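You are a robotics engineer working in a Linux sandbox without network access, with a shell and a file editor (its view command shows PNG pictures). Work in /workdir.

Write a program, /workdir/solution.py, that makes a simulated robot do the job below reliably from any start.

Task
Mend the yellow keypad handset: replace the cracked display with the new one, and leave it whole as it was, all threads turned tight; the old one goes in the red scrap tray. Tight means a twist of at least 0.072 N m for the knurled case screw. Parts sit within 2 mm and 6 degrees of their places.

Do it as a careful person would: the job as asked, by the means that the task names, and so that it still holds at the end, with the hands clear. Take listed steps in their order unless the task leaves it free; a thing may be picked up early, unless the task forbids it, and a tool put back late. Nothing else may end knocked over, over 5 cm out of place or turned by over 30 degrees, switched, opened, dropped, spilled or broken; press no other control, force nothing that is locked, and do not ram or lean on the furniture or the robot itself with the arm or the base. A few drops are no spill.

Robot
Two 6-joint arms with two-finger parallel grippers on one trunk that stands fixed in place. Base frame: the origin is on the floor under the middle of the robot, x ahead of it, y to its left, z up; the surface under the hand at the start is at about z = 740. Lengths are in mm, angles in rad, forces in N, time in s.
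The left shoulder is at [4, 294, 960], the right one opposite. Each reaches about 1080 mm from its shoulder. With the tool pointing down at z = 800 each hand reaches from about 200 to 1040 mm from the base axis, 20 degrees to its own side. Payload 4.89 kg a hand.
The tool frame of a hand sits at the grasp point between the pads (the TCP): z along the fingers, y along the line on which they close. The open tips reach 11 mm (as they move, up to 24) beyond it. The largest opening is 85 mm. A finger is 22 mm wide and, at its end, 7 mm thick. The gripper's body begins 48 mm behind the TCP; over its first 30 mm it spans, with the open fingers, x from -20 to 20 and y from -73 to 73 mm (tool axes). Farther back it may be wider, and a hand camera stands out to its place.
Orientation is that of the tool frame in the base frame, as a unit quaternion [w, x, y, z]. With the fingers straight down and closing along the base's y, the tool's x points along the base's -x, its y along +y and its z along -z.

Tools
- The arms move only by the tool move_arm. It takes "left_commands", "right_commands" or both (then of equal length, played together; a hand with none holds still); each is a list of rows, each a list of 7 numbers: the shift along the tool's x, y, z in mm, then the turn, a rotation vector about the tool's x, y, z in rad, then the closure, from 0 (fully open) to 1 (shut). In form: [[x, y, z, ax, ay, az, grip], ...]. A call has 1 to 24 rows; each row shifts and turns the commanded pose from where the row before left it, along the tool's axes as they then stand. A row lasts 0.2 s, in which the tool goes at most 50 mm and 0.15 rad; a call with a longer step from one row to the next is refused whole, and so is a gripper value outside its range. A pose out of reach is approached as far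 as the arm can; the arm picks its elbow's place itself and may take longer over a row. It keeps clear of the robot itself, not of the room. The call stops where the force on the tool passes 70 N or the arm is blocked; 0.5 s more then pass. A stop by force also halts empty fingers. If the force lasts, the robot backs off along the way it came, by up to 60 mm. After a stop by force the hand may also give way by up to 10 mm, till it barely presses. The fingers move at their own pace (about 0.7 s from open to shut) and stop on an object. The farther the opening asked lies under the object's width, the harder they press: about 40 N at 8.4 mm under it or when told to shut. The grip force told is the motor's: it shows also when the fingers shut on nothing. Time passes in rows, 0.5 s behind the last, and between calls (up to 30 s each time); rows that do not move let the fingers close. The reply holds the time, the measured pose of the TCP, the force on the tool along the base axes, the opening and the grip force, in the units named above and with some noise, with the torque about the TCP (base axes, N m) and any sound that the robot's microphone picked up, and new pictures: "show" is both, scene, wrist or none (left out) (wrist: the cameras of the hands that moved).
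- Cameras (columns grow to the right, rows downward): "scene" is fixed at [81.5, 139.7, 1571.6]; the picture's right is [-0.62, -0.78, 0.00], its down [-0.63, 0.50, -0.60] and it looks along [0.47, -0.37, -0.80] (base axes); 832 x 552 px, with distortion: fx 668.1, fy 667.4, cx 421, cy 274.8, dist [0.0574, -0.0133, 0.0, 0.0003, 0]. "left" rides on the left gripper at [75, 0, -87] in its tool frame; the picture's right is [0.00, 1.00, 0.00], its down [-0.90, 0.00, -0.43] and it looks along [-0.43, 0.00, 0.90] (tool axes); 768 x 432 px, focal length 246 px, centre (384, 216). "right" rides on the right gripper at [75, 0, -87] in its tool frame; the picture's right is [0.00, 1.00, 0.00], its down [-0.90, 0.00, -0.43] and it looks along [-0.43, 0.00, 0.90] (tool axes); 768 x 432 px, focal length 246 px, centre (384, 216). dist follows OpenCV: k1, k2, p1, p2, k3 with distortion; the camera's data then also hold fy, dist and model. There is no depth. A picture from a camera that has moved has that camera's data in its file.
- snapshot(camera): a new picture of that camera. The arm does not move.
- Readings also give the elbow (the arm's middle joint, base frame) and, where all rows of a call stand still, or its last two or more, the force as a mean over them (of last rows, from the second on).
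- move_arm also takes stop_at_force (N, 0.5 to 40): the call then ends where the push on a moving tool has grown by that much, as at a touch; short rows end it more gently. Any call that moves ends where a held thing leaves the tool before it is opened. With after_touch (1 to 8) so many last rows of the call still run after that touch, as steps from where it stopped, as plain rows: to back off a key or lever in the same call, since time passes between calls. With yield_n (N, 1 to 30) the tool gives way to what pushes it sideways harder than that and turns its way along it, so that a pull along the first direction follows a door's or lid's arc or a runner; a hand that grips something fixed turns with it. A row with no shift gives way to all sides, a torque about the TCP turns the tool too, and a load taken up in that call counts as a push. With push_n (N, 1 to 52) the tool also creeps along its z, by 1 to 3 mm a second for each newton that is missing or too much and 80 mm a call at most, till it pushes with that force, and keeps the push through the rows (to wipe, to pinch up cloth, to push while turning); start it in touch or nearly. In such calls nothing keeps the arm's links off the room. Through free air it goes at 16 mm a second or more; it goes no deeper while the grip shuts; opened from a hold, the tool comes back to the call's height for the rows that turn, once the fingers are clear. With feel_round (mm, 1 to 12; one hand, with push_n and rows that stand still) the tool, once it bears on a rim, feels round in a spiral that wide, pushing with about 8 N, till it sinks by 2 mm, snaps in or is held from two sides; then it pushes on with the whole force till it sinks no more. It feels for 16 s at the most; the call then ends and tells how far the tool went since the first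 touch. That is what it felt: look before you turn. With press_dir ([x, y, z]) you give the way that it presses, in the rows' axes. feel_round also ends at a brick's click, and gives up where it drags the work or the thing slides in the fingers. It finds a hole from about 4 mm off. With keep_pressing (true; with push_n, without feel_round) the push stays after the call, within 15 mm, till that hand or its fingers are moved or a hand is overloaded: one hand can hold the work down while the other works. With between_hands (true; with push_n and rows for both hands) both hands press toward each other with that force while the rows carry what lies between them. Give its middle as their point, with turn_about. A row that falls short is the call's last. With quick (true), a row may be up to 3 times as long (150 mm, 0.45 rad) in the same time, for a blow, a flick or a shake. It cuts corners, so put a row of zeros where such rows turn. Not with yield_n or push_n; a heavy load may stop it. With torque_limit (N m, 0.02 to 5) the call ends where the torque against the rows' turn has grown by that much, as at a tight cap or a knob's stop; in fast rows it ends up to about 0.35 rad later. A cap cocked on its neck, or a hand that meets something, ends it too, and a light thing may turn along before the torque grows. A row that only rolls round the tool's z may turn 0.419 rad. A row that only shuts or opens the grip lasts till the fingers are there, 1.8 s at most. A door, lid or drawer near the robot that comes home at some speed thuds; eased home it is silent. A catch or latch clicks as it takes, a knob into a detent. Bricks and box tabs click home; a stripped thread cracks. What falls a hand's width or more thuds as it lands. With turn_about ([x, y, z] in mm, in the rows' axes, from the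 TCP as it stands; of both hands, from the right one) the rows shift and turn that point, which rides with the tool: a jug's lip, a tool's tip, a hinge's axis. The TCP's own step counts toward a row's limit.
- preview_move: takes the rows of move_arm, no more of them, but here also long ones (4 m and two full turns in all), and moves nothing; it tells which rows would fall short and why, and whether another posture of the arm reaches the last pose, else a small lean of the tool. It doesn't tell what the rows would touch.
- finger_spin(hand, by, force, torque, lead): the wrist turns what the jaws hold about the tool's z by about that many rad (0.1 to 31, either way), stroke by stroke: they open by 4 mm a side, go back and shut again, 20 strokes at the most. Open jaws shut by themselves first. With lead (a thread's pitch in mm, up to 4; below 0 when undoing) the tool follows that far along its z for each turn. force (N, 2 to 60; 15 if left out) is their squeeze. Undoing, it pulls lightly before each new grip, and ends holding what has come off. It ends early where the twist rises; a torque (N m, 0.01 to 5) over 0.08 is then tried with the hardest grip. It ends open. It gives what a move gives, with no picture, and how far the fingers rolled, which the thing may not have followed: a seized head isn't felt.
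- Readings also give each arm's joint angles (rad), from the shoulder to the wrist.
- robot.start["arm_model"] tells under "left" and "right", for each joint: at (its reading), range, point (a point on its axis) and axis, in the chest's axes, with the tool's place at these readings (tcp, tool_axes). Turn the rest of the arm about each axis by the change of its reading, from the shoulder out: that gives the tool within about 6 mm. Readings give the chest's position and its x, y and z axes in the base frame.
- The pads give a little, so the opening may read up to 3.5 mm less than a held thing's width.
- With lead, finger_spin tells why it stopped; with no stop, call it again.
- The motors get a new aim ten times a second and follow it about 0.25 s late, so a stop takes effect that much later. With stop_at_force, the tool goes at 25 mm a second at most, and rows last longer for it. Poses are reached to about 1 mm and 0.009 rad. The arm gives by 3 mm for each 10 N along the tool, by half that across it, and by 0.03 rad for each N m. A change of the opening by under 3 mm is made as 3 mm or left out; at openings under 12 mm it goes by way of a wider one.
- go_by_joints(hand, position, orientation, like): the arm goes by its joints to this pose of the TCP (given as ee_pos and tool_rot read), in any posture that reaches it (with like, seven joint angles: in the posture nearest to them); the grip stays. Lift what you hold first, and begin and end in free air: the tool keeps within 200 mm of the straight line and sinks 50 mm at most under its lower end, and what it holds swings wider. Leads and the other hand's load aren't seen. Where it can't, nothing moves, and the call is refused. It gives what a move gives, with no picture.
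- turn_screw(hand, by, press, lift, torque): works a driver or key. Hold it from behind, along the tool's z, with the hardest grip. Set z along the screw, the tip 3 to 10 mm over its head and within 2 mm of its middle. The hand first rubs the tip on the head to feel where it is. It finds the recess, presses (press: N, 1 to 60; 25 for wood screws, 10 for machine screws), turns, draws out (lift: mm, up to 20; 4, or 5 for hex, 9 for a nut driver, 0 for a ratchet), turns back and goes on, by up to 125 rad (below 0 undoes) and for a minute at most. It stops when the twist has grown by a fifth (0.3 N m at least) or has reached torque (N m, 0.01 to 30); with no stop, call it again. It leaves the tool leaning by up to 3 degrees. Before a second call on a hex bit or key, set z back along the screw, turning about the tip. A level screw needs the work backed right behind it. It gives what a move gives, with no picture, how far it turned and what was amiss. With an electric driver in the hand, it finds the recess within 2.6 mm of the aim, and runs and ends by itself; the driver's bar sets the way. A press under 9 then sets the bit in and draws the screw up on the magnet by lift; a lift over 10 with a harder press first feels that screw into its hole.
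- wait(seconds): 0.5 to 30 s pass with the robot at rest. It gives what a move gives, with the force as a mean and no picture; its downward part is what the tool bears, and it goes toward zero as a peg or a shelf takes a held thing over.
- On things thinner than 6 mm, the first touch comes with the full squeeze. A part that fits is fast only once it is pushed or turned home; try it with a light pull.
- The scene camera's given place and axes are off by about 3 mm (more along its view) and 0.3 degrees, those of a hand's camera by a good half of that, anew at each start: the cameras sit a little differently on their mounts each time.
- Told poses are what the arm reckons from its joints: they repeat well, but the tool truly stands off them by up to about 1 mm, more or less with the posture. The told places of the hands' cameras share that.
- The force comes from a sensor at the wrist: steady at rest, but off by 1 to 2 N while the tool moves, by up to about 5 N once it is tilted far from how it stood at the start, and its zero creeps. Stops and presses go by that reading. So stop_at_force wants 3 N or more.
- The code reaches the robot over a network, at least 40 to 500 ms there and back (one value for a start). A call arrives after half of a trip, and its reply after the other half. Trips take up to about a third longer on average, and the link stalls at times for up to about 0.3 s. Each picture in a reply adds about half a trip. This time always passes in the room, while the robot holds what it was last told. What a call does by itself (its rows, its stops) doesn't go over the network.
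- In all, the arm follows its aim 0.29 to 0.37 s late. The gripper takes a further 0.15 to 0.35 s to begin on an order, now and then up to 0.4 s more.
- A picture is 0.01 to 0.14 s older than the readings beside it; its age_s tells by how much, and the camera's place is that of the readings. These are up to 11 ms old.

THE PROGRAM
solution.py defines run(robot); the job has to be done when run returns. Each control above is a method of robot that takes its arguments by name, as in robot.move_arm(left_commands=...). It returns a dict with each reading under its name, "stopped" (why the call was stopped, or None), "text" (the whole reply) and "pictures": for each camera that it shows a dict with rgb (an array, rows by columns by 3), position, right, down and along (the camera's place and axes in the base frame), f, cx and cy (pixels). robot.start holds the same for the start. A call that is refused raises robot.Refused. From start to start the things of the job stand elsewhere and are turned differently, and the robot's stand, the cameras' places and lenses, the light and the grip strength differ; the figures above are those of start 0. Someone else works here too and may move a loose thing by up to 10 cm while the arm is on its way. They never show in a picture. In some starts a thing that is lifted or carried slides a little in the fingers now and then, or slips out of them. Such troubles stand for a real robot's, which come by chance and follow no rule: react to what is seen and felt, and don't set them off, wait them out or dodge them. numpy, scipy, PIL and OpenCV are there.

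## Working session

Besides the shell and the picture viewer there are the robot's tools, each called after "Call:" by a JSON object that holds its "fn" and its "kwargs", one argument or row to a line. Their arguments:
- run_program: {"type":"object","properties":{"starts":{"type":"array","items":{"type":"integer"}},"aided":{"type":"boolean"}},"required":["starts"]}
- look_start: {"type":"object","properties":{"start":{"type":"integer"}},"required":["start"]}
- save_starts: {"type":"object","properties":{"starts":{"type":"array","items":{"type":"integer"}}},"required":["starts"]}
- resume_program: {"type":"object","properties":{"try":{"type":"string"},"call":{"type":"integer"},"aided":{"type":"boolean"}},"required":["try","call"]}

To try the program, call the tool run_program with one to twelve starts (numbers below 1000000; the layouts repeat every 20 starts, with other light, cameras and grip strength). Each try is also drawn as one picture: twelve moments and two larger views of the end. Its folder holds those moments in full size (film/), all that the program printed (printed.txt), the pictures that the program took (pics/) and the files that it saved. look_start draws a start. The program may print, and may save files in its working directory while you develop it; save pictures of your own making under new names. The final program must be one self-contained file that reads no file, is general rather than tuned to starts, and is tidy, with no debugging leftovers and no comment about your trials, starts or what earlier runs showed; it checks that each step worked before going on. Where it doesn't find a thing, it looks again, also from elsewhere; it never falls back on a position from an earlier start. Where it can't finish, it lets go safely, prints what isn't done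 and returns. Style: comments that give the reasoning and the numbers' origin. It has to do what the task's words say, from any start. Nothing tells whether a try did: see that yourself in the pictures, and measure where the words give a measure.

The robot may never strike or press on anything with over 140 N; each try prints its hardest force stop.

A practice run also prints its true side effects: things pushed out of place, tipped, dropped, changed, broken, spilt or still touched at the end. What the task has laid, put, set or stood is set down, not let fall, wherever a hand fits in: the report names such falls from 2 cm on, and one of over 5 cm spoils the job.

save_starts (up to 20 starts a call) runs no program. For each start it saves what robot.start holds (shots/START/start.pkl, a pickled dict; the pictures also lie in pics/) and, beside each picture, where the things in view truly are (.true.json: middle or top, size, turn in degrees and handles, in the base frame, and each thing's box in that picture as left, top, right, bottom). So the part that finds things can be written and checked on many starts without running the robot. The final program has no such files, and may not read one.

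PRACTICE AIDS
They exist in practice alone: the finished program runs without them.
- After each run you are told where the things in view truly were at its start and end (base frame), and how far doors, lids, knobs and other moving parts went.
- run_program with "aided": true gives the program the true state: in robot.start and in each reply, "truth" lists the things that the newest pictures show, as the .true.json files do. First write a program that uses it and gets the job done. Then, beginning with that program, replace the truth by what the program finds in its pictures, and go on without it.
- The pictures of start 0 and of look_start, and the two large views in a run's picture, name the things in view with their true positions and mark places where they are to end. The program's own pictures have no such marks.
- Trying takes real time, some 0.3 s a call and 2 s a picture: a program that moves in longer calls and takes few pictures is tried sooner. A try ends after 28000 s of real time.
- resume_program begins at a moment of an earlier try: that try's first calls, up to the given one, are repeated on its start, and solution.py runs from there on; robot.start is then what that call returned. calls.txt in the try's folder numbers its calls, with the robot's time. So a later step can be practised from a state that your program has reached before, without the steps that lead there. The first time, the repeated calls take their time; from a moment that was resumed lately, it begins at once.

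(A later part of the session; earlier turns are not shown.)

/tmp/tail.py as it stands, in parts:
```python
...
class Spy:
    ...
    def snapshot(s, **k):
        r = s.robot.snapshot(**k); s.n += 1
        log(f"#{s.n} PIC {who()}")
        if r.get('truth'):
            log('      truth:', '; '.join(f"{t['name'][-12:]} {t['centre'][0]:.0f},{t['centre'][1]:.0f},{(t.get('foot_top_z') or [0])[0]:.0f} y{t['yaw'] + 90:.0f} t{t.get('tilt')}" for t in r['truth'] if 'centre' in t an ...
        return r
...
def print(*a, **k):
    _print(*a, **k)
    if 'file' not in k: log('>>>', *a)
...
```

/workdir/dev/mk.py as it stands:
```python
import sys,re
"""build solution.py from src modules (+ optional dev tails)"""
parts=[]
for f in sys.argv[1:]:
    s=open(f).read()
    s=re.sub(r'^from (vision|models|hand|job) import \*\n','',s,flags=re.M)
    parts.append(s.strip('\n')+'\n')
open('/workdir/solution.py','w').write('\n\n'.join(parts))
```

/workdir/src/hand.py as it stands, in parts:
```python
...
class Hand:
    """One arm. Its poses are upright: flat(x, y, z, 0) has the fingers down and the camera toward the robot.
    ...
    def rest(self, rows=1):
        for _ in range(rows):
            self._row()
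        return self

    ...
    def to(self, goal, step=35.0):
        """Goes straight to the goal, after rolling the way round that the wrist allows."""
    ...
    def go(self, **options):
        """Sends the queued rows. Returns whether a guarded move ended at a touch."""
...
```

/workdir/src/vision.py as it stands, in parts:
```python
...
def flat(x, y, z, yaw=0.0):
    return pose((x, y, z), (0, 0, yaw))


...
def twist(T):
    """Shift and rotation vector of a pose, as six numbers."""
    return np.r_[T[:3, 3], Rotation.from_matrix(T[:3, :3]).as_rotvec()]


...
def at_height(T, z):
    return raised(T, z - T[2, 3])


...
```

Call:
{"fn": "resume_program", "kwargs": {
  "try": "026_start37",
  "call": 174,
  "aided": true
}}

```text
start 37: the program ran to its end; ended at 440 s after 1 calls; force stops 0; side effects: none; picture: runs/027_start37/film.png
truly, at the start (base frame, mm): new display middle [514.0, -108.0, 754.0], turned -78.0 degrees; display retainer middle [635.0, -210.0, 765.0], turned -90.0 degrees; keypad middle [607.0, -210.0, 771.0], turned -90.0 degrees; yellow front cover middle [635.0, -210.0, 768.0], turned -90.0 degrees; knurled case screw middle [574.0, -210.0, 774.0], turned -90.0 degrees; knurled case screw middle [696.0, -210.0, 774.0], turned -90.0 degrees; cracked display middle [655.0, -210.0, 764.0], turned -90.0 degrees; red scrap tray top [675.0, -390.0, 744.0], turned -90.0 degrees; spares board middle [599.0, -29.0, 749.0], turned -78.0 degrees; zoom camera middle [570.0, 159.0, 754.0], turned -90.0 degrees; processor shield middle [515.0, 159.0, 754.0], turned -90.0 degrees; screw block middle [535.0, -360.0, 746.0], turned -90.0 degrees; module bracket middle [690.0, 159.0, 754.0], turned -90.0 degrees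; wide camera middle [570.0, 211.0, 754.0], turned -90.0 degrees; vibration motor middle [515.0, 211.0, 755.0], turned -90.0 degrees; lens ring middle [625.0, 211.0, 754.0], turned -90.0 degrees
truly, at the end (base frame, mm): new display middle [657.0, -210.0, 765.0], turned -89.0 degrees; display retainer middle [635.0, -208.0, 767.0], turned -89.0 degrees; keypad middle [607.0, -209.0, 772.0], turned -89.0 degrees; yellow front cover middle [634.0, -209.0, 769.0], turned -89.0 degrees; knurled case screw middle [574.0, -210.0, 775.0], turned -118.0 degrees; knurled case screw middle [536.0, -338.0, 753.0], turned -37.0 degrees; cracked display middle [676.0, -390.0, 746.0], turned -90.0 degrees; red scrap tray top [675.0, -390.0, 744.0], turned -90.0 degrees; handset body middle [635.0, -210.0, 762.0], turned -90.0 degrees; screw block middle [535.0, -359.0, 746.0], turned -90.0 degrees; spares board middle [599.0, -29.0, 749.0], turned -78.0 degrees; red scrap tray middle [675.0, -390.0, 751.0], turned -90.0 degrees; repair leaflet middle [881.0, -259.0, 873.0], turned -90.0 degrees; speaker module middle [515.0, 315.0, 755.0], turned -90.0 degrees; charging port module middle [515.0, 263.0, 755.0], turned -90.0 degrees; vibration motor middle [515.0, 211.0, 755.0], turned -90.0 degrees
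{'name': 'new display', 'centre': [657.0, -210.0, 765.0], 'yaw': -89.0, 'tilt': 2, 'foot_top_z': [762.0, 768.0]}
{'name': 'display retainer', 'centre': [635.0, -208.0, 767.0], 'yaw': -89.0, 'tilt': 1, 'foot_top_z': [762.0, 772.0]}
{'name': 'keypad', 'centre': [607.0, -209.0, 772.0], 'yaw': -89.0, 'tilt': 1, 'foot_top_z': [768.0, 776.0]}
{'name': 'yellow front cover', 'centre': [634.0, -209.0, 769.0], 'yaw': -89.0, 'tilt': 1, 'foot_top_z': [762.0, 776.0]}
{'name': 'knurled case screw', 'centre': [574.0, -210.0, 775.0], 'yaw': -118.0, 'tilt': 0, 'foot_top_z': [768.0, 781.0]}
{'name': 'knurled case screw', 'centre': [536.0, -338.0, 753.0], 'yaw': -37.0, 'tilt': 0, 'foot_top_z': [746.0, 759.0]}
{'name': 'handset body', 'centre': [635.0, -210.0, 762.0], 'yaw': -90.0, 'tilt': 0, 'foot_top_z': [752.0, 772.0]}
```

Call:
{"fn": "resume_program", "kwargs": {
  "try": "026_start37",
  "call": 166,
  "aided": true
}}

```text
start 37: the program ran to its end; ended at 399 s after 1 calls; force stops 0; side effects: none; picture: runs/028_start37/film.png
truly, at the start (base frame, mm): new display middle [514.0, -108.0, 754.0], turned -78.0 degrees; display retainer middle [635.0, -210.0, 765.0], turned -90.0 degrees; keypad middle [607.0, -210.0, 771.0], turned -90.0 degrees; yellow front cover middle [635.0, -210.0, 768.0], turned -90.0 degrees; knurled case screw middle [574.0, -210.0, 774.0], turned -90.0 degrees; knurled case screw middle [696.0, -210.0, 774.0], turned -90.0 degrees; cracked display middle [655.0, -210.0, 764.0], turned -90.0 degrees; red scrap tray top [675.0, -390.0, 744.0], turned -90.0 degrees; spares board middle [599.0, -29.0, 749.0], turned -78.0 degrees; zoom camera middle [570.0, 159.0, 754.0], turned -90.0 degrees; processor shield middle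 [515.0, 159.0, 754.0], turned -90.0 degrees; screw block middle [535.0, -360.0, 746.0], turned -90.0 degrees; module bracket middle [690.0, 159.0, 754.0], turned -90.0 degrees; wide camera middle [570.0, 211.0, 754.0], turned -90.0 degrees; vibration motor middle [515.0, 211.0, 755.0], turned -90.0 degrees; lens ring middle [625.0, 211.0, 754.0], turned -90.0 degrees
truly, at the end (base frame, mm): new display middle [657.0, -210.0, 765.0], turned -89.0 degrees; display retainer middle [635.0, -208.0, 767.0], turned -89.0 degrees; keypad middle [607.0, -209.0, 772.0], turned -89.0 degrees; yellow front cover middle [634.0, -209.0, 769.0], turned -89.0 degrees; knurled case screw middle [574.0, -210.0, 777.0], turned 154.0 degrees; knurled case screw middle [536.0, -338.0, 753.0], turned -37.0 degrees; cracked display middle [676.0, -390.0, 746.0], turned -90.0 degrees; red scrap tray top [675.0, -390.0, 744.0], turned -90.0 degrees; handset body middle [635.0, -210.0, 762.0], turned -90.0 degrees; screw block middle [535.0, -359.0, 746.0], turned -90.0 degrees; spares board middle [599.0, -29.0, 749.0], turned -78.0 degrees; red scrap tray middle [675.0, -390.0, 751.0], turned -90.0 degrees; repair leaflet middle [881.0, -259.0, 873.0], turned -90.0 degrees; speaker module middle [515.0, 315.0, 755.0], turned -90.0 degrees; charging port module middle [515.0, 263.0, 755.0], turned -90.0 degrees; vibration motor middle [515.0, 211.0, 755.0], turned -90.0 degrees
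{'name': 'new display', 'centre': [657.0, -210.0, 765.0], 'yaw': -89.0, 'tilt': 2, 'foot_top_z': [762.0, 768.0]}
{'name': 'display retainer', 'centre': [635.0, -208.0, 767.0], 'yaw': -89.0, 'tilt': 1, 'foot_top_z': [762.0, 772.0]}
{'name': 'keypad', 'centre': [607.0, -209.0, 772.0], 'yaw': -89.0, 'tilt': 1, 'foot_top_z': [768.0, 776.0]}
{'name': 'yellow front cover', 'centre': [634.0, -209.0, 769.0], 'yaw': -89.0, 'tilt': 1, 'foot_top_z': [762.0, 776.0]}
{'name': 'knurled case screw', 'centre': [574.0, -210.0, 777.0], 'yaw': 154.0, 'tilt': 0, 'foot_top_z': [771.0, 784.0]}
{'name': 'knurled case screw', 'centre': [536.0, -338.0, 753.0], 'yaw': -37.0, 'tilt': 0, 'foot_top_z': [746.0, 759.0]}
{'name': 'handset body', 'centre': [635.0, -210.0, 762.0], 'yaw': -90.0, 'tilt': 0, 'foot_top_z': [752.0, 772.0]}
```

Call:
{"fn": "resume_program", "kwargs": {
  "try": "026_start37",
  "call": 169,
  "aided": true
}}

```text
start 37: the program ran to its end; ended at 415 s after 1 calls; force stops 0; side effects: kp screw0 is still touched; picture: runs/029_start37/film.png
truly, at the start (base frame, mm): new display middle [514.0, -108.0, 754.0], turned -78.0 degrees; display retainer middle [635.0, -210.0, 765.0], turned -90.0 degrees; keypad middle [607.0, -210.0, 771.0], turned -90.0 degrees; yellow front cover middle [635.0, -210.0, 768.0], turned -90.0 degrees; knurled case screw middle [574.0, -210.0, 774.0], turned -90.0 degrees; knurled case screw middle [696.0, -210.0, 774.0], turned -90.0 degrees; cracked display middle [655.0, -210.0, 764.0], turned -90.0 degrees; red scrap tray top [675.0, -390.0, 744.0], turned -90.0 degrees; spares board middle [599.0, -29.0, 749.0], turned -78.0 degrees; zoom camera middle [570.0, 159.0, 754.0], turned -90.0 degrees; processor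 shield middle [515.0, 159.0, 754.0], turned -90.0 degrees; screw block middle [535.0, -360.0, 746.0], turned -90.0 degrees; module bracket middle [690.0, 159.0, 754.0], turned -90.0 degrees; wide camera middle [570.0, 211.0, 754.0], turned -90.0 degrees; vibration motor middle [515.0, 211.0, 755.0], turned -90.0 degrees; lens ring middle [625.0, 211.0, 754.0], turned -90.0 degrees
truly, at the end (base frame, mm): new display middle [657.0, -210.0, 765.0], turned -89.0 degrees; display retainer middle [635.0, -208.0, 767.0], turned -89.0 degrees; keypad middle [607.0, -209.0, 772.0], turned -89.0 degrees; earpiece capsule middle [682.0, -207.0, 772.0], turned -88.0 degrees; yellow front cover middle [634.0, -209.0, 769.0], turned -89.0 degrees; knurled case screw middle [574.0, -210.0, 776.0], turned -161.0 degrees; knurled case screw middle [536.0, -338.0, 753.0], turned -37.0 degrees; cracked display middle [676.0, -390.0, 746.0], turned -90.0 degrees; red scrap tray top [675.0, -390.0, 744.0], turned -90.0 degrees; handset body middle [635.0, -210.0, 762.0], turned -90.0 degrees; screw block middle [535.0, -359.0, 746.0], turned -90.0 degrees; spares board middle [599.0, -29.0, 749.0], turned -78.0 degrees; red scrap tray middle [675.0, -390.0, 751.0], turned -90.0 degrees; repair leaflet middle [881.0, -259.0, 873.0], turned -90.0 degrees; speaker module middle [515.0, 315.0, 755.0], turned -90.0 degrees; charging port module middle [515.0, 263.0, 755.0], turned -90.0 degrees
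{'name': 'new display', 'centre': [657.0, -210.0, 765.0], 'yaw': -89.0, 'tilt': 2, 'foot_top_z': [762.0, 768.0]}
{'name': 'display retainer', 'centre': [635.0, -208.0, 767.0], 'yaw': -89.0, 'tilt': 1, 'foot_top_z': [762.0, 772.0]}
{'name': 'keypad', 'centre': [607.0, -209.0, 772.0], 'yaw': -89.0, 'tilt': 1, 'foot_top_z': [768.0, 776.0]}
{'name': 'earpiece capsule', 'centre': [682.0, -207.0, 772.0], 'yaw': -88.0, 'tilt': 1, 'foot_top_z': [770.0, 774.0]}
{'name': 'yellow front cover', 'centre': [634.0, -209.0, 769.0], 'yaw': -89.0, 'tilt': 1, 'foot_top_z': [762.0, 777.0]}
{'name': 'knurled case screw', 'centre': [574.0, -210.0, 776.0], 'yaw': -161.0, 'tilt': 0, 'foot_top_z': [770.0, 783.0]}
{'name': 'knurled case screw', 'centre': [536.0, -338.0, 753.0], 'yaw': -37.0, 'tilt': 0, 'foot_top_z': [746.0, 759.0]}
{'name': 'handset body', 'centre': [635.0, -210.0, 762.0], 'yaw': -90.0, 'tilt': 0, 'foot_top_z': [752.0, 772.0]}
```

```bash
cd /workdir && cat solution.py && ls runs | tail -5
```

```text
def run(robot):
    r = robot.snapshot(camera='right')
    for t in r.get('truth', []):
        if any(n in t['name'] for n in ('new display', 'retainer', 'cover', 'case screw', 'keypad', 'earpiece c', 'handset')):
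            print({k: v for k, v in t.items() if k not in ('box', 'size', 'handles')})
026_start38
026_start39
027_start37
028_start37
029_start37
```

Call:
{"fn": "resume_program", "kwargs": {
  "try": "026_start37",
  "call": 164,
  "aided": true
}}

```text
start 37: the program ran to its end; ended at 392 s after 1 calls; force stops 0; side effects: kp screw0 is still touched; picture: runs/030_start37/film.png
truly, at the start (base frame, mm): new display middle [514.0, -108.0, 754.0], turned -78.0 degrees; display retainer middle [635.0, -210.0, 765.0], turned -90.0 degrees; keypad middle [607.0, -210.0, 771.0], turned -90.0 degrees; yellow front cover middle [635.0, -210.0, 768.0], turned -90.0 degrees; knurled case screw middle [574.0, -210.0, 774.0], turned -90.0 degrees; knurled case screw middle [696.0, -210.0, 774.0], turned -90.0 degrees; cracked display middle [655.0, -210.0, 764.0], turned -90.0 degrees; red scrap tray top [675.0, -390.0, 744.0], turned -90.0 degrees; spares board middle [599.0, -29.0, 749.0], turned -78.0 degrees; zoom camera middle [570.0, 159.0, 754.0], turned -90.0 degrees; processor shield middle [515.0, 159.0, 754.0], turned -90.0 degrees; screw block middle [535.0, -360.0, 746.0], turned -90.0 degrees; module bracket middle [690.0, 159.0, 754.0], turned -90.0 degrees; wide camera middle [570.0, 211.0, 754.0], turned -90.0 degrees; vibration motor middle [515.0, 211.0, 755.0], turned -90.0 degrees; lens ring middle [625.0, 211.0, 754.0], turned -90.0 degrees
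truly, at the end (base frame, mm): new display middle [657.0, -210.0, 765.0], turned -89.0 degrees; display retainer middle [635.0, -208.0, 767.0], turned -89.0 degrees; keypad middle [607.0, -209.0, 772.0], turned -89.0 degrees; earpiece capsule middle [682.0, -207.0, 773.0], turned -88.0 degrees; yellow front cover middle [634.0, -209.0, 770.0], turned -89.0 degrees; knurled case screw middle [574.0, -210.0, 778.0], turned -44.0 degrees; knurled case screw middle [536.0, -338.0, 753.0], turned -37.0 degrees; cracked display middle [676.0, -390.0, 746.0], turned -90.0 degrees; red scrap tray top [675.0, -390.0, 744.0], turned -90.0 degrees; handset body middle [635.0, -210.0, 762.0], turned -90.0 degrees; screw block middle [535.0, -359.0, 746.0], turned -90.0 degrees; spares board middle [599.0, -29.0, 749.0], turned -78.0 degrees; red scrap tray middle [675.0, -390.0, 751.0], turned -90.0 degrees; repair leaflet middle [881.0, -259.0, 873.0], turned -90.0 degrees; speaker module middle [515.0, 315.0, 755.0], turned -90.0 degrees; charging port module middle [515.0, 263.0, 755.0], turned -90.0 degrees
{'name': 'new display', 'centre': [657.0, -210.0, 765.0], 'yaw': -89.0, 'tilt': 2, 'foot_top_z': [762.0, 768.0]}
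{'name': 'display retainer', 'centre': [635.0, -208.0, 767.0], 'yaw': -89.0, 'tilt': 2, 'foot_top_z': [762.0, 772.0]}
{'name': 'keypad', 'centre': [607.0, -209.0, 772.0], 'yaw': -89.0, 'tilt': 2, 'foot_top_z': [768.0, 776.0]}
{'name': 'earpiece capsule', 'centre': [682.0, -207.0, 773.0], 'yaw': -88.0, 'tilt': 2, 'foot_top_z': [771.0, 775.0]}
{'name': 'yellow front cover', 'centre': [634.0, -209.0, 770.0], 'yaw': -89.0, 'tilt': 2, 'foot_top_z': [762.0, 777.0]}
{'name': 'knurled case screw', 'centre': [574.0, -210.0, 778.0], 'yaw': -44.0, 'tilt': 0, 'foot_top_z': [771.0, 784.0]}
{'name': 'knurled case screw', 'centre': [536.0, -338.0, 753.0], 'yaw': -37.0, 'tilt': 0, 'foot_top_z': [746.0, 759.0]}
{'name': 'handset body', 'centre': [635.0, -210.0, 762.0], 'yaw': -90.0, 'tilt': 0, 'foot_top_z': [752.0, 773.0]}
```

Call:
{"fn": "resume_program", "kwargs": {
  "try": "026_start37",
  "call": 165,
  "aided": true
}}

```text
start 37: the program ran to its end; ended at 394 s after 1 calls; force stops 0; side effects: kp screw0 is still touched; picture: runs/031_start37/film.png
truly, at the start (base frame, mm): new display middle [514.0, -108.0, 754.0], turned -78.0 degrees; display retainer middle [635.0, -210.0, 765.0], turned -90.0 degrees; keypad middle [607.0, -210.0, 771.0], turned -90.0 degrees; yellow front cover middle [635.0, -210.0, 768.0], turned -90.0 degrees; knurled case screw middle [574.0, -210.0, 774.0], turned -90.0 degrees; knurled case screw middle [696.0, -210.0, 774.0], turned -90.0 degrees; cracked display middle [655.0, -210.0, 764.0], turned -90.0 degrees; red scrap tray top [675.0, -390.0, 744.0], turned -90.0 degrees; spares board middle [599.0, -29.0, 749.0], turned -78.0 degrees; zoom camera middle [570.0, 159.0, 754.0], turned -90.0 degrees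; processor shield middle [515.0, 159.0, 754.0], turned -90.0 degrees; screw block middle [535.0, -360.0, 746.0], turned -90.0 degrees; module bracket middle [690.0, 159.0, 754.0], turned -90.0 degrees; wide camera middle [570.0, 211.0, 754.0], turned -90.0 degrees; vibration motor middle [515.0, 211.0, 755.0], turned -90.0 degrees; lens ring middle [625.0, 211.0, 754.0], turned -90.0 degrees
truly, at the end (base frame, mm): new display middle [657.0, -210.0, 765.0], turned -89.0 degrees; display retainer middle [635.0, -208.0, 767.0], turned -89.0 degrees; keypad middle [607.0, -209.0, 772.0], turned -89.0 degrees; earpiece capsule middle [682.0, -207.0, 772.0], turned -88.0 degrees; yellow front cover middle [634.0, -209.0, 769.0], turned -89.0 degrees; knurled case screw middle [574.0, -210.0, 777.0], turned 155.0 degrees; knurled case screw middle [536.0, -338.0, 753.0], turned -37.0 degrees; cracked display middle [676.0, -390.0, 746.0], turned -90.0 degrees; red scrap tray top [675.0, -390.0, 744.0], turned -90.0 degrees; handset body middle [635.0, -210.0, 762.0], turned -90.0 degrees; screw block middle [535.0, -359.0, 746.0], turned -90.0 degrees; spares board middle [599.0, -29.0, 749.0], turned -78.0 degrees; red scrap tray middle [675.0, -390.0, 751.0], turned -90.0 degrees; repair leaflet middle [881.0, -259.0, 873.0], turned -90.0 degrees; speaker module middle [515.0, 315.0, 755.0], turned -90.0 degrees; charging port module middle [515.0, 263.0, 755.0], turned -90.0 degrees
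{'name': 'new display', 'centre': [657.0, -210.0, 765.0], 'yaw': -89.0, 'tilt': 2, 'foot_top_z': [762.0, 768.0]}
{'name': 'display retainer', 'centre': [635.0, -208.0, 767.0], 'yaw': -89.0, 'tilt': 1, 'foot_top_z': [762.0, 772.0]}
{'name': 'keypad', 'centre': [607.0, -209.0, 772.0], 'yaw': -89.0, 'tilt': 1, 'foot_top_z': [768.0, 776.0]}
{'name': 'earpiece capsule', 'centre': [682.0, -207.0, 772.0], 'yaw': -88.0, 'tilt': 1, 'foot_top_z': [770.0, 774.0]}
{'name': 'yellow front cover', 'centre': [634.0, -209.0, 769.0], 'yaw': -89.0, 'tilt': 1, 'foot_top_z': [762.0, 776.0]}
{'name': 'knurled case screw', 'centre': [574.0, -210.0, 777.0], 'yaw': 155.0, 'tilt': 0, 'foot_top_z': [771.0, 784.0]}
{'name': 'knurled case screw', 'centre': [536.0, -338.0, 753.0], 'yaw': -37.0, 'tilt': 0, 'foot_top_z': [746.0, 759.0]}
{'name': 'handset body', 'centre': [635.0, -210.0, 762.0], 'yaw': -90.0, 'tilt': 0, 'foot_top_z': [752.0, 772.0]}
```

```bash
cd /workdir && cat > dev/xh.py <<'EOF'
np.set_printoptions(suppress=True, precision=2, linewidth=220)
def p6(T):
    t = twist(T); return '[%.2f %.2f %.2f | %.0f %.0f %.0f]' % (*t[:3], *(t[3:] * 1000))
def truth(robot, tag=''):
    r = robot.snapshot(camera='right')
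    print(tag, '; '.join(f"{t['name'][-8:]} {t['centre'][0]:.0f},{t['centre'][1]:.0f},{t['centre'][2]:.0f} y{t['yaw'] + 90:.0f} t{t.get('tilt')}" for t in r.get('truth', []) if 'centre' in t and any(n in t['name'] for n in ('new display', 'retainer', 'cover', 'case screw', 'handset'))))
def st(hand, tag=''):
    print(tag, p6(hand.at), 'F', hand.force, 'Tz', hand.torque, 'w', hand.opening)
EOF
cat > /tmp/x.py <<'EOF'
def run(robot):
    hand = Hand(robot, 'right'); hand.closure = 1.0
    hand.aim = flat(572.6, -208.4, hand.at[2, 3], 0.004)
    st(hand, 'start')
    for z in (803.2, 802.7, 802.2, 801.7, 801.2, 800.7):
        hand.to(at_height(hand.aim, 805.5)).to(at_height(hand.aim, z), 1.5).rest(3).go()
        st(hand, f'z {z}'); truth(robot)
EOF
python dev/mk.py src/vision.py src/hand.py dev/xh.py /tmp/x.py
```

```text
(no output)
```

Call:
{"fn": "resume_program", "kwargs": {
  "try": "026_start37",
  "call": 162,
  "aided": true
}}

```text
start 37: the program ran to its end; ended at 406 s after 12 calls; force stops 0; side effects: kp screw0 is still touched; picture: runs/032_start37/film.png
truly, at the start (base frame, mm): new display middle [514.0, -108.0, 754.0], turned -78.0 degrees; display retainer middle [635.0, -210.0, 765.0], turned -90.0 degrees; keypad middle [607.0, -210.0, 771.0], turned -90.0 degrees; yellow front cover middle [635.0, -210.0, 768.0], turned -90.0 degrees; knurled case screw middle [574.0, -210.0, 774.0], turned -90.0 degrees; knurled case screw middle [696.0, -210.0, 774.0], turned -90.0 degrees; cracked display middle [655.0, -210.0, 764.0], turned -90.0 degrees; red scrap tray top [675.0, -390.0, 744.0], turned -90.0 degrees; spares board middle [599.0, -29.0, 749.0], turned -78.0 degrees; zoom camera middle [570.0, 159.0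, 754.0], turned -90.0 degrees; processor shield middle [515.0, 159.0, 754.0], turned -90.0 degrees; screw block middle [535.0, -360.0, 746.0], turned -90.0 degrees; module bracket middle [690.0, 159.0, 754.0], turned -90.0 degrees; wide camera middle [570.0, 211.0, 754.0], turned -90.0 degrees; vibration motor middle [515.0, 211.0, 755.0], turned -90.0 degrees; lens ring middle [625.0, 211.0, 754.0], turned -90.0 degrees
truly, at the end (base frame, mm): new display middle [655.0, -210.0, 765.0], turned -90.0 degrees; display retainer middle [634.0, -209.0, 766.0], turned -90.0 degrees; keypad middle [606.0, -209.0, 771.0], turned -90.0 degrees; earpiece capsule middle [681.0, -209.0, 770.0], turned -89.0 degrees; yellow front cover middle [635.0, -210.0, 768.0], turned -90.0 degrees; knurled case screw middle [574.0, -209.0, 778.0], turned -44.0 degrees; knurled case screw middle [536.0, -338.0, 753.0], turned -37.0 degrees; cracked display middle [676.0, -390.0, 746.0], turned -90.0 degrees; red scrap tray top [675.0, -390.0, 744.0], turned -90.0 degrees; handset body middle [635.0, -210.0, 762.0], turned -90.0 degrees; screw block middle [535.0, -359.0, 746.0], turned -90.0 degrees; spares board middle [599.0, -29.0, 749.0], turned -78.0 degrees; red scrap tray middle [675.0, -390.0, 751.0], turned -90.0 degrees; repair leaflet middle [881.0, -259.0, 873.0], turned -90.0 degrees; speaker module middle [515.0, 315.0, 755.0], turned -90.0 degrees; charging port module middle [515.0, 263.0, 755.0], turned -90.0 degrees
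start [572.80 -208.30 806.70 | 6 4 4] F [-0.3  0.3  0.6] Tz -0.01 w 13.6
z 803.2 [573.10 -208.80 802.80 | 2 4 4] F [ 0.81 -1.19 -0.04] Tz -0.02 w 13.6
  display 655,-210,765 y0 t2; retainer 634,-209,766 y0 t2; nt cover 635,-209,769 y0 t2; se screw 574,-209,779 y46 t2; se screw 536,-338,753 y53 t0; set body 635,-210,763 y0 t2
z 802.7 [573.10 -208.70 803.00 | 2 2 4] F [ 1.57 -1.73  0.75] Tz 0.0 w 13.6
  display 655,-210,765 y0 t2; retainer 634,-209,767 y0 t2; nt cover 635,-209,769 y0 t2; se screw 574,-209,779 y46 t2; se screw 536,-338,753 y53 t0; set body 635,-210,763 y0 t2
z 802.2 [573.10 -208.70 802.40 | 2 2 4] F [ 0.81 -1.72  0.83] Tz -0.01 w 13.6
  display 655,-210,765 y0 t2; retainer 634,-209,766 y0 t2; nt cover 635,-209,768 y0 t2; se screw 574,-209,778 y46 t2; se screw 536,-338,753 y53 t0; set body 635,-210,763 y0 t2
z 801.7 [573.00 -208.80 802.30 | 2 -0 4] F [ 0.66 -2.28  1.47] Tz 0.0 w 13.6
  display 655,-210,765 y0 t2; retainer 634,-209,766 y0 t2; nt cover 635,-209,768 y0 t2; se screw 574,-209,778 y46 t2; se screw 536,-338,753 y53 t0; set body 635,-210,762 y0 t2
z 801.2 [573.00 -208.80 802.30 | 2 -0 4] F [ 1.31 -2.68  2.32] Tz -0.01 w 13.6
  display 655,-210,765 y0 t2; retainer 634,-209,766 y0 t2; nt cover 635,-210,768 y0 t2; se screw 574,-209,778 y46 t2; se screw 536,-338,753 y53 t0; set body 635,-210,762 y0 t2
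z 800.7 [573.00 -208.80 802.30 | 2 -0 4] F [ 0.99 -2.56  2.72] Tz -0.01 w 13.6
  display 655,-210,765 y0 t2; retainer 634,-209,766 y0 t2; nt cover 635,-210,768 y0 t2; se screw 574,-209,778 y46 t2; se screw 536,-338,753 y53 t0; set body 635,-210,762 y0 t2
```

```bash
cd /workdir && for s in 28 29 30 31 33 34 35 37 38 39; do echo "--- $s"; grep -A1 'PIC look<bring<enter' runs/026_start$s/debug.txt | grep truth | grep -o 'case screw [0-9-]*,[0-9-]*,7[789][0-9] y[0-9-]* t[0-9]*' | tr '\n' ';'; echo; grep -A1 'lower<dab' runs/026_start$s/debug.txt | grep '^#' | sed -e 's/.*\(lower\|press\)<dab<enter<\([a-z]*\).*n=[0-9]* \(\[[^]]*\]\) \(F=\[[^]]*\]\).*/\1 \2 \3 \4/' | paste - - | grep fasten | head -4; done
```

```text
--- 28
case screw 586,-379,782 y53 t0;case screw 588,-339,781 y53 t0;case screw 588,-340,781 y53 t0;case screw 625,-209,781 y52 t0;case screw 747,-210,781 y52 t0;
lower fasten [625.40 -202.80 804.50 | 2 4 -6] F=[-0.2, -0.5, -0.1]	press fasten [625.40 -202.90 804.50 | 2 4 -6] F=[-0.37, -0.83, 2.28]
lower fasten [624.80 -209.60 802.50 | 2 4 -4] F=[-0.5, -0.3, -0.2]	press fasten [624.80 -209.60 802.50 | 2 4 -4] F=[-0.61, -0.34, 2.08]
lower fasten [747.50 -202.00 804.50 | 0 -2 -4] F=[0.1, -0.6, 0.1]	press fasten [747.50 -202.00 804.50 | 0 -2 -4] F=[-0.13, -0.62, 1.94]
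lower fasten [747.40 -209.30 804.60 | 0 -2 -4] F=[0.6, -0.2, 0.2]	press fasten [747.40 -209.30 804.60 | 0 -2 -4] F=[0.14, -0.07, 1.9]
--- 29
case screw 535,-380,781 y47 t0;case screw 534,-340,781 y40 t0;case screw 573,-210,782 y47 t0;case screw 695,-210,781 y40 t0;
lower fasten [573.30 -203.70 802.80 | -4 2 0] F=[-0.6, -0.9, -0.3]	press fasten [573.30 -203.80 802.80 | -4 2 0] F=[-1.21, -1.19, 2.77]
lower fasten [573.30 -210.00 800.90 | -4 2 0] F=[-0.9, 0.8, -0.5]	press fasten [573.40 -210.20 800.90 | -2 2 0] F=[-1.9, 2.73, 2.0]
lower fasten [694.90 -203.80 803.00 | -4 -4 -4] F=[-1.1, -0.6, 0.3]	press fasten [694.90 -203.80 803.00 | -4 -4 -4] F=[-1.34, -0.54, 2.2]
lower fasten [694.30 -210.70 803.00 | -4 -4 -4] F=[-1.3, 0.5, 0.4]	press fasten [694.40 -210.70 803.00 | -4 -4 -4] F=[-1.52, 0.08, 2.73]
--- 30
case screw 537,-430,782 y58 t0;case screw 536,-390,782 y58 t0;case screw 536,-390,781 y58 t0;case screw 574,-261,781 y60 t0;case screw 696,-260,781 y59 t0;
lower fasten [574.10 -254.00 803.90 | 2 2 0] F=[0.1, -0.7, 0.3]	press fasten [574.10 -254.20 803.80 | 2 2 0] F=[-0.13, -1.37, 3.11]
lower fasten [574.60 -260.50 801.70 | 2 2 0] F=[0.0, -0.3, 0.4]	press fasten [574.60 -260.50 801.70 | 0 2 0] F=[-0.54, -0.16, 2.86]
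lower fasten [696.60 -253.40 804.00 | -2 2 6] F=[-0.7, -0.6, 0.7]	press fasten [696.60 -253.40 804.00 | -2 2 6] F=[-0.74, -0.69, 2.69]
lower fasten [696.30 -260.30 801.90 | -2 2 6] F=[-0.5, -0.2, 0.9]	press fasten [696.30 -260.40 801.90 | 0 2 6] F=[-1.91, 1.72, 2.83]
--- 31
case screw 535,-379,781 y48 t0;case screw 535,-339,781 y54 t0;case screw 575,-209,781 y47 t0;case screw 697,-209,781 y55 t0;
lower fasten [574.20 -202.20 803.60 | 2 2 -2] F=[-0.2, -0.7, 1.0]	press fasten [574.20 -202.20 803.60 | 2 2 -2] F=[-0.67, -0.66, 2.54]
lower fasten [573.80 -209.30 801.70 | 2 2 -2] F=[-0.7, -0.8, 0.2]	press fasten [573.80 -209.30 801.70 | 4 2 -2] F=[-0.86, -0.84, 2.39]
lower fasten [696.10 -202.40 804.10 | 0 2 -2] F=[0.0, -0.3, 0.7]	press fasten [696.10 -202.40 804.10 | 0 2 -2] F=[-0.52, -0.5, 2.39]
lower fasten [696.10 -209.40 801.80 | 0 2 -2] F=[-0.4, -0.3, 0.7]	press fasten [696.10 -209.30 801.70 | -2 2 -2] F=[-0.37, 0.04, 2.3]
--- 33
case screw 536,-379,782 y53 t0;case screw 536,-339,782 y51 t0;case screw 537,-339,781 y51 t0;case screw 575,-209,781 y52 t0;case screw 697,-209,781 y50 t0;
lower fasten [576.10 -202.50 804.40 | -2 0 -4] F=[1.5, -0.3, 0.7]	press fasten [576.10 -202.50 804.40 | -2 0 -4] F=[1.16, -0.73, 2.84]
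lower fasten [576.20 -209.40 804.00 | -2 0 -4] F=[0.9, -0.6, -0.3]	press fasten [576.50 -209.60 803.20 | -2 0 -4] F=[1.17, -0.42, 0.04]
lower fasten [577.00 -209.80 802.20 | 0 0 -4] F=[0.8, -0.4, -0.2]	press fasten [577.00 -209.70 802.20 | -4 0 -4] F=[0.96, -2.61, 2.16]
lower fasten [696.60 -203.40 805.20 | -4 4 -2] F=[1.2, 0.1, 0.8]	press fasten [696.60 -203.40 805.20 | -4 4 -2] F=[0.94, -0.04, 2.59]
--- 34
case screw 633,-380,781 y54 t1;case screw 633,-339,781 y55 t0;case screw 672,-210,781 y53 t0;case screw 795,-210,781 y54 t0;
lower fasten [672.60 -203.20 803.30 | 2 -2 8] F=[0.1, -0.5, 0.5]	press fasten [672.70 -203.30 803.30 | 0 -2 8] F=[-0.19, -0.79, 2.63]
lower fasten [672.30 -210.20 801.20 | 0 -2 -2] F=[0.6, 0.4, 0.6]	press fasten [672.30 -210.20 801.20 | 0 -2 -2] F=[-0.29, 0.23, 2.73]
lower fasten [793.90 -203.80 804.10 | 2 2 2] F=[-0.1, -0.1, 1.1]	press fasten [793.90 -203.80 804.00 | 2 2 2] F=[-0.41, -0.1, 2.63]
lower fasten [794.70 -210.50 801.30 | 2 2 2] F=[0.4, 0.5, 1.6]	press fasten [794.60 -210.50 801.30 | 4 -0 2] F=[2.24, 1.59, 2.32]
--- 35
case screw 584,-382,782 y30 t0;case screw 585,-340,782 y55 t0;case screw 623,-210,781 y29 t0;case screw 746,-210,782 y55 t0;case screw 746,-213,784 y54 t0;
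lower fasten [623.50 -204.00 804.00 | 2 -2 4] F=[-0.8, -0.5, 0.4]	press fasten [623.50 -204.10 803.90 | 0 -2 4] F=[-1.09, -0.95, 2.76]
lower fasten [623.60 -210.50 802.10 | 0 -4 4] F=[0.0, 0.5, 0.7]	press fasten [623.60 -210.60 802.10 | 4 -4 4] F=[0.37, 2.56, 2.37]
lower fasten [745.50 -206.10 807.10 | 2 -2 -12] F=[-0.2, 0.0, 0.4]	press fasten [745.50 -206.10 807.10 | 2 -2 -12] F=[-0.36, -0.31, 2.36]
lower fasten [745.00 -211.10 803.00 | 6 -4 -12] F=[1.0, 2.2, 0.8]	press fasten [745.00 -211.20 803.00 | 6 -6 -12] F=[1.67, 4.26, 2.04]
--- 37
case screw 535,-379,781 y47 t0;case screw 535,-339,782 y53 t0;case screw 573,-208,782 y46 t0;case screw 695,-209,781 y51 t0;case screw 696,-208,783 y52 t0;case screw 533,-337,784 y52 t0;case screw 534,-337,781 y51 t0;case screw 696,-208,782 y51 t0;case screw 696,-207,784 y51 t0;case screw 534,-337,783 y50 t0;case screw 534,-336,781 y50 t0;case screw 696,-207,781 y50 t1;case screw 695,-207,784 y50 t1;case screw 534,-336,783 y49 t0;case screw 534,-336,781 y49 t0;case screw 695,-207,782 y50 t0;case screw 696,-208,784 y50 t0;case screw 534,-336,784 y49 t0;case screw 534,-336,781 y49 t0;
lower fasten [573.10 -201.60 803.40 | 4 4 4] F=[-0.6, -0.3, 1.7]	press fasten [572.50 -202.50 803.40 | 4 2 4] F=[-0.12, -0.04, 3.22]
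lower fasten [573.00 -209.60 801.00 | 6 6 4] F=[0.2, -0.4, 1.4]	press fasten [572.80 -209.50 801.00 | 4 2 4] F=[1.26, -1.9, 3.22]
lower fasten [695.00 -200.60 806.80 | 6 0 8] F=[0.3, 0.2, 1.1]	press fasten [694.90 -200.60 806.80 | 6 0 8] F=[-0.09, 0.14, 3.24]
lower fasten [695.40 -199.80 806.90 | 6 0 20] F=[-0.2, 0.4, 1.9]	press fasten [695.40 -199.80 806.90 | 6 0 20] F=[-0.5, 0.04, 3.78]
--- 38
case screw 536,-379,782 y52 t0;case screw 536,-339,781 y54 t0;case screw 574,-209,782 y50 t0;case screw 695,-210,781 y53 t0;
lower fasten [573.10 -202.10 803.40 | 0 4 -2] F=[-0.6, -0.8, 1.3]	press fasten [573.10 -202.20 803.40 | 0 4 -2] F=[-0.84, -1.3, 3.72]
lower fasten [573.80 -209.60 801.30 | -2 4 -2] F=[-1.5, -0.8, 0.7]	press fasten [573.80 -209.50 801.30 | -2 4 -2] F=[-1.38, -0.71, 3.24]
lower fasten [695.10 -202.90 803.00 | -2 4 -6] F=[0.2, 0.3, 1.2]	press fasten [695.20 -202.90 803.00 | -2 4 -6] F=[-0.3, 0.08, 2.99]
lower fasten [695.80 -210.00 801.00 | -2 4 -6] F=[0.1, 0.9, 0.8]	press fasten [695.80 -209.90 800.90 | -2 4 -6] F=[-0.64, 0.77, 3.02]
--- 39
case screw 583,-430,782 y58 t0;case screw 584,-390,782 y60 t0;case screw 623,-261,781 y58 t0;case screw 745,-260,782 y59 t0;
lower fasten [623.00 -253.10 803.80 | 0 4 -4] F=[-0.3, -0.3, 0.5]	press fasten [623.00 -253.20 803.80 | -2 4 -4] F=[-0.68, -0.88, 2.81]
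lower fasten [623.50 -260.30 801.80 | 0 4 -4] F=[0.1, 0.3, 0.5]	press fasten [623.50 -260.30 801.80 | 0 4 -4] F=[-0.7, 0.2, 2.67]
lower fasten [745.20 -253.60 803.70 | 2 0 -4] F=[-0.1, -0.3, 0.5]	press fasten [745.20 -253.60 803.70 | 2 0 -4] F=[-0.4, -0.35, 2.04]
lower fasten [745.30 -260.10 801.30 | 2 0 -4] F=[-0.5, -0.4, 0.1]	press fasten [745.30 -260.30 801.30 | 4 -2 -4] F=[1.36, 1.17, 1.05]
```

```bash
cd /workdir && for s in 28 29 30 31 33 34 35 37 38 39; do echo "--- $s"; grep 'calibrate' runs/026_start$s/debug.txt | tail -1; awk '/==== step 7/,0' runs/026_start$s/debug.txt | grep -A4 'PIC look<bring<enter\|PIC look<look<locate<sits' | grep 'fit COVER\|fit SHELL' | grep -v ' -31[0-9][0-9]\]\| 31[0-9][0-9]\]' | cut -c1-130 | head -4; done
```

```text
--- 28
      calibrate mount [0.28 0.58 1.21 | -1 -2 -1] at [685.57 -209.66 761.96 | 0 -0 -3] q=0.89
      fit COVER_EDGES ['LEVEL'] [685.66 -209.25 762.00 | -0 -0 -1] q=0.98 d=[-0.19 -0.03 0.04 | -0 -0 2]
      fit COVER_EDGES ['SEATED'] [685.64 -209.24 762.02 | 0 -0 -1] q=0.98 d=[-0.02 0.00 0.02 | 0 -0 -0]
      fit COVER_EDGES ['LEVEL'] [685.75 -209.68 761.98 | -0 -0 -1] q=0.86 d=[-0.10 -0.46 0.01 | -0 -0 2]
      fit COVER_EDGES ['LEVEL'] [686.20 -209.22 761.95 | 0 -0 -3] q=0.96 d=[0.45 0.45 -0.01 | 0 -0 -2]
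--- 29
      calibrate mount [-0.72 -1.59 1.06 | -4 2 1] at [633.96 -210.46 760.66 | 1 1 -1] q=0.89
      fit COVER_EDGES ['LEVEL'] [634.45 -210.82 760.67 | 0 -0 0] q=0.95 d=[0.44 -0.39 0.01 | 0 -0 0]
      fit COVER_EDGES ['SEATED'] [634.47 -210.82 760.66 | 1 -1 0] q=0.95 d=[0.01 0.00 -0.01 | 1 -1 -0]
      fit COVER_EDGES ['LEVEL'] [633.76 -211.16 760.62 | 0 -0 1] q=1.00 d=[-0.65 -0.47 -0.04 | 0 -0 1]
--- 30
      calibrate mount [-0.66 1.02 5.72 | 3 -1 0] at [635.64 -260.42 761.86 | -1 -0 2] q=0.90
      fit COVER_EDGES ['LEVEL'] [635.25 -260.76 761.89 | -0 -0 5] q=1.00 d=[0.03 0.02 0.03 | -0 -0 3]
      fit COVER_EDGES ['SEATED'] [635.24 -260.77 761.92 | -2 -1 5] q=1.00 d=[-0.01 -0.01 0.03 | -2 -1 0]
      fit COVER_EDGES ['LEVEL'] [635.23 -260.56 761.86 | -0 0 5] q=0.78 d=[0.01 0.21 0.00 | -0 0 3]
      fit COVER_EDGES ['LEVEL'] [634.90 -257.19 761.87 | 0 -0 70] q=0.51 d=[-0.36 -0.38 0.01 | 0 -0 -33]
--- 31
      calibrate mount [-0.44 -2.12 0.35 | 2 1 1] at [634.47 -209.05 761.66 | -0 -0 0] q=0.89
      fit COVER_EDGES ['LEVEL'] [635.17 -208.77 761.72 | -0 -0 -1] q=0.97 d=[0.57 -0.09 0.06 | -0 -0 -1]
      fit COVER_EDGES ['SEATED'] [635.24 -208.78 761.70 | -2 -2 -1] q=0.99 d=[0.07 -0.01 -0.02 | -2 -2 -0]
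      fit COVER_EDGES ['LEVEL'] [635.09 -208.70 761.67 | 0 -0 1] q=0.89 d=[0.48 -0.03 0.01 | 0 -0 1]
      fit COVER_EDGES ['LEVEL'] [635.25 -208.73 761.64 | -0 -0 -5] q=1.00 d=[0.16 -0.03 -0.02 | -0 -0 -6]
--- 33
      calibrate mount [1.10 -1.49 2.69 | 1 -3 -2] at [635.77 -209.45 762.16 | -0 1 0] q=0.86
      fit COVER_EDGES ['LEVEL'] [636.42 -209.22 762.15 | -0 -0 -0] q=0.97 d=[0.27 -0.04 -0.01 | -0 -0 -1]
      fit COVER_EDGES ['SEATED'] [636.46 -209.23 762.08 | -1 -1 -0] q=0.97 d=[0.04 -0.00 -0.07 | -1 -1 -0]
      fit COVER_EDGES ['LEVEL'] [636.76 -209.55 762.14 | -0 0 -5] q=0.85 d=[0.60 -0.38 -0.02 | -0 0 -6]
      fit COVER_EDGES ['LEVEL'] [636.22 -204.61 762.16 | 0 0 89] q=0.43 d=[0.12 0.56 -0.00 | 0 0 -14]
--- 34
      calibrate mount [0.24 -1.19 1.88 | -2 -3 -2] at [733.56 -209.76 761.46 | 0 1 1] q=0.88
      fit COVER_EDGES ['LEVEL'] [733.24 -210.21 761.42 | 0 0 5] q=0.97 d=[0.02 -0.20 -0.04 | 0 0 0]
      fit COVER_EDGES ['SEATED'] [733.31 -210.20 761.32 | 2 0 5] q=0.97 d=[0.07 0.01 -0.10 | 2 -0 -0]
      fit COVER_EDGES ['LEVEL'] [733.01 -210.28 761.43 | 0 0 3] q=0.88 d=[-0.22 -0.27 -0.04 | 0 0 -3]
      fit COVER_EDGES ['LEVEL'] [732.73 -210.61 761.54 | -0 -0 2] q=1.00 d=[-0.28 -0.33 0.08 | -0 -0 -0]
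--- 35
      calibrate mount [0.87 -0.11 -0.94 | -3 3 1] at [684.17 -210.67 761.86 | -1 -1 -1] q=0.89
      fit COVER_EDGES ['LEVEL'] [684.13 -210.74 761.80 | -0 -0 4] q=0.97 d=[0.19 0.22 -0.06 | -0 -0 5]
      fit COVER_EDGES ['SEATED'] [684.21 -210.75 761.65 | -1 -2 4] q=0.97 d=[0.09 -0.00 -0.16 | -1 -2 -0]
      fit COVER_EDGES ['LEVEL'] [684.10 -211.86 761.92 | -0 0 -18] q=0.70 d=[-0.19 -0.76 0.06 | -0 0 -22]
      fit COVER_EDGES ['LEVEL'] [684.11 -212.01 761.93 | -0 0 -23] q=0.68 d=[-1.18 0.07 0.07 | -0 0 -3]
--- 37
      calibrate mount [-0.33 0.05 2.59 | 0 -0 -0] at [634.38 -208.72 761.26 | -1 1 0] q=0.89
      fit COVER_EDGES ['LEVEL'] [633.84 -208.63 761.14 | -0 0 -0] q=1.00 d=[-0.04 -0.45 -0.12 | -0 0 -1]
      fit COVER_EDGES ['SEATED'] [633.86 -208.64 761.04 | -1 1 -1] q=1.00 d=[0.02 -0.01 -0.10 | -0 1 -0]
      fit COVER_EDGES ['LEVEL'] [633.74 -208.55 761.19 | -0 0 -0] q=0.80 d=[-0.15 -0.36 -0.07 | -0 0 -1]
      fit COVER_EDGES ['LEVEL'] [633.07 -204.28 761.26 | 0 0 81] q=0.44 d=[0.17 -0.11 0.00 | 0 0 -22]
--- 38
      calibrate mount [0.12 -1.05 5.04 | -2 1 0] at [634.94 -209.02 761.26 | 1 -0 -0] q=0.90
      fit COVER_EDGES ['LEVEL'] [634.01 -209.05 761.12 | 0 0 0] q=0.97 d=[-0.22 -0.30 -0.14 | 0 0 1]
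      fit COVER_EDGES ['SEATED'] [634.15 -209.05 760.87 | 1 0 0] q=1.00 d=[0.15 0.00 -0.25 | 1 0 -0]
      fit COVER_EDGES ['LEVEL'] [634.08 -209.28 761.27 | -0 -0 2] q=0.79 d=[-0.15 -0.53 0.01 | -0 -0 2]
      fit COVER_EDGES ['LEVEL'] [633.62 -204.63 761.26 | 0 0 92] q=0.43 d=[-0.59 0.18 -0.00 | 0 0 -10]
--- 39
      calibrate mount [0.56 -0.02 -2.43 | -1 2 1] at [684.27 -260.64 761.46 | -0 0 -0] q=0.89
      fit COVER_EDGES ['LEVEL'] [683.80 -260.33 761.47 | -0 -0 -1] q=0.97 d=[-0.02 0.64 0.01 | -0 -0 -3]
      fit COVER_EDGES ['SEATED'] [683.81 -260.34 761.46 | -1 -1 -1] q=0.97 d=[0.01 -0.01 -0.01 | -1 -1 -0]
      fit COVER_EDGES ['LEVEL'] [683.61 -260.45 761.42 | 0 -0 -1] q=1.00 d=[-0.21 -0.22 -0.04 | 0 -0 0]
```

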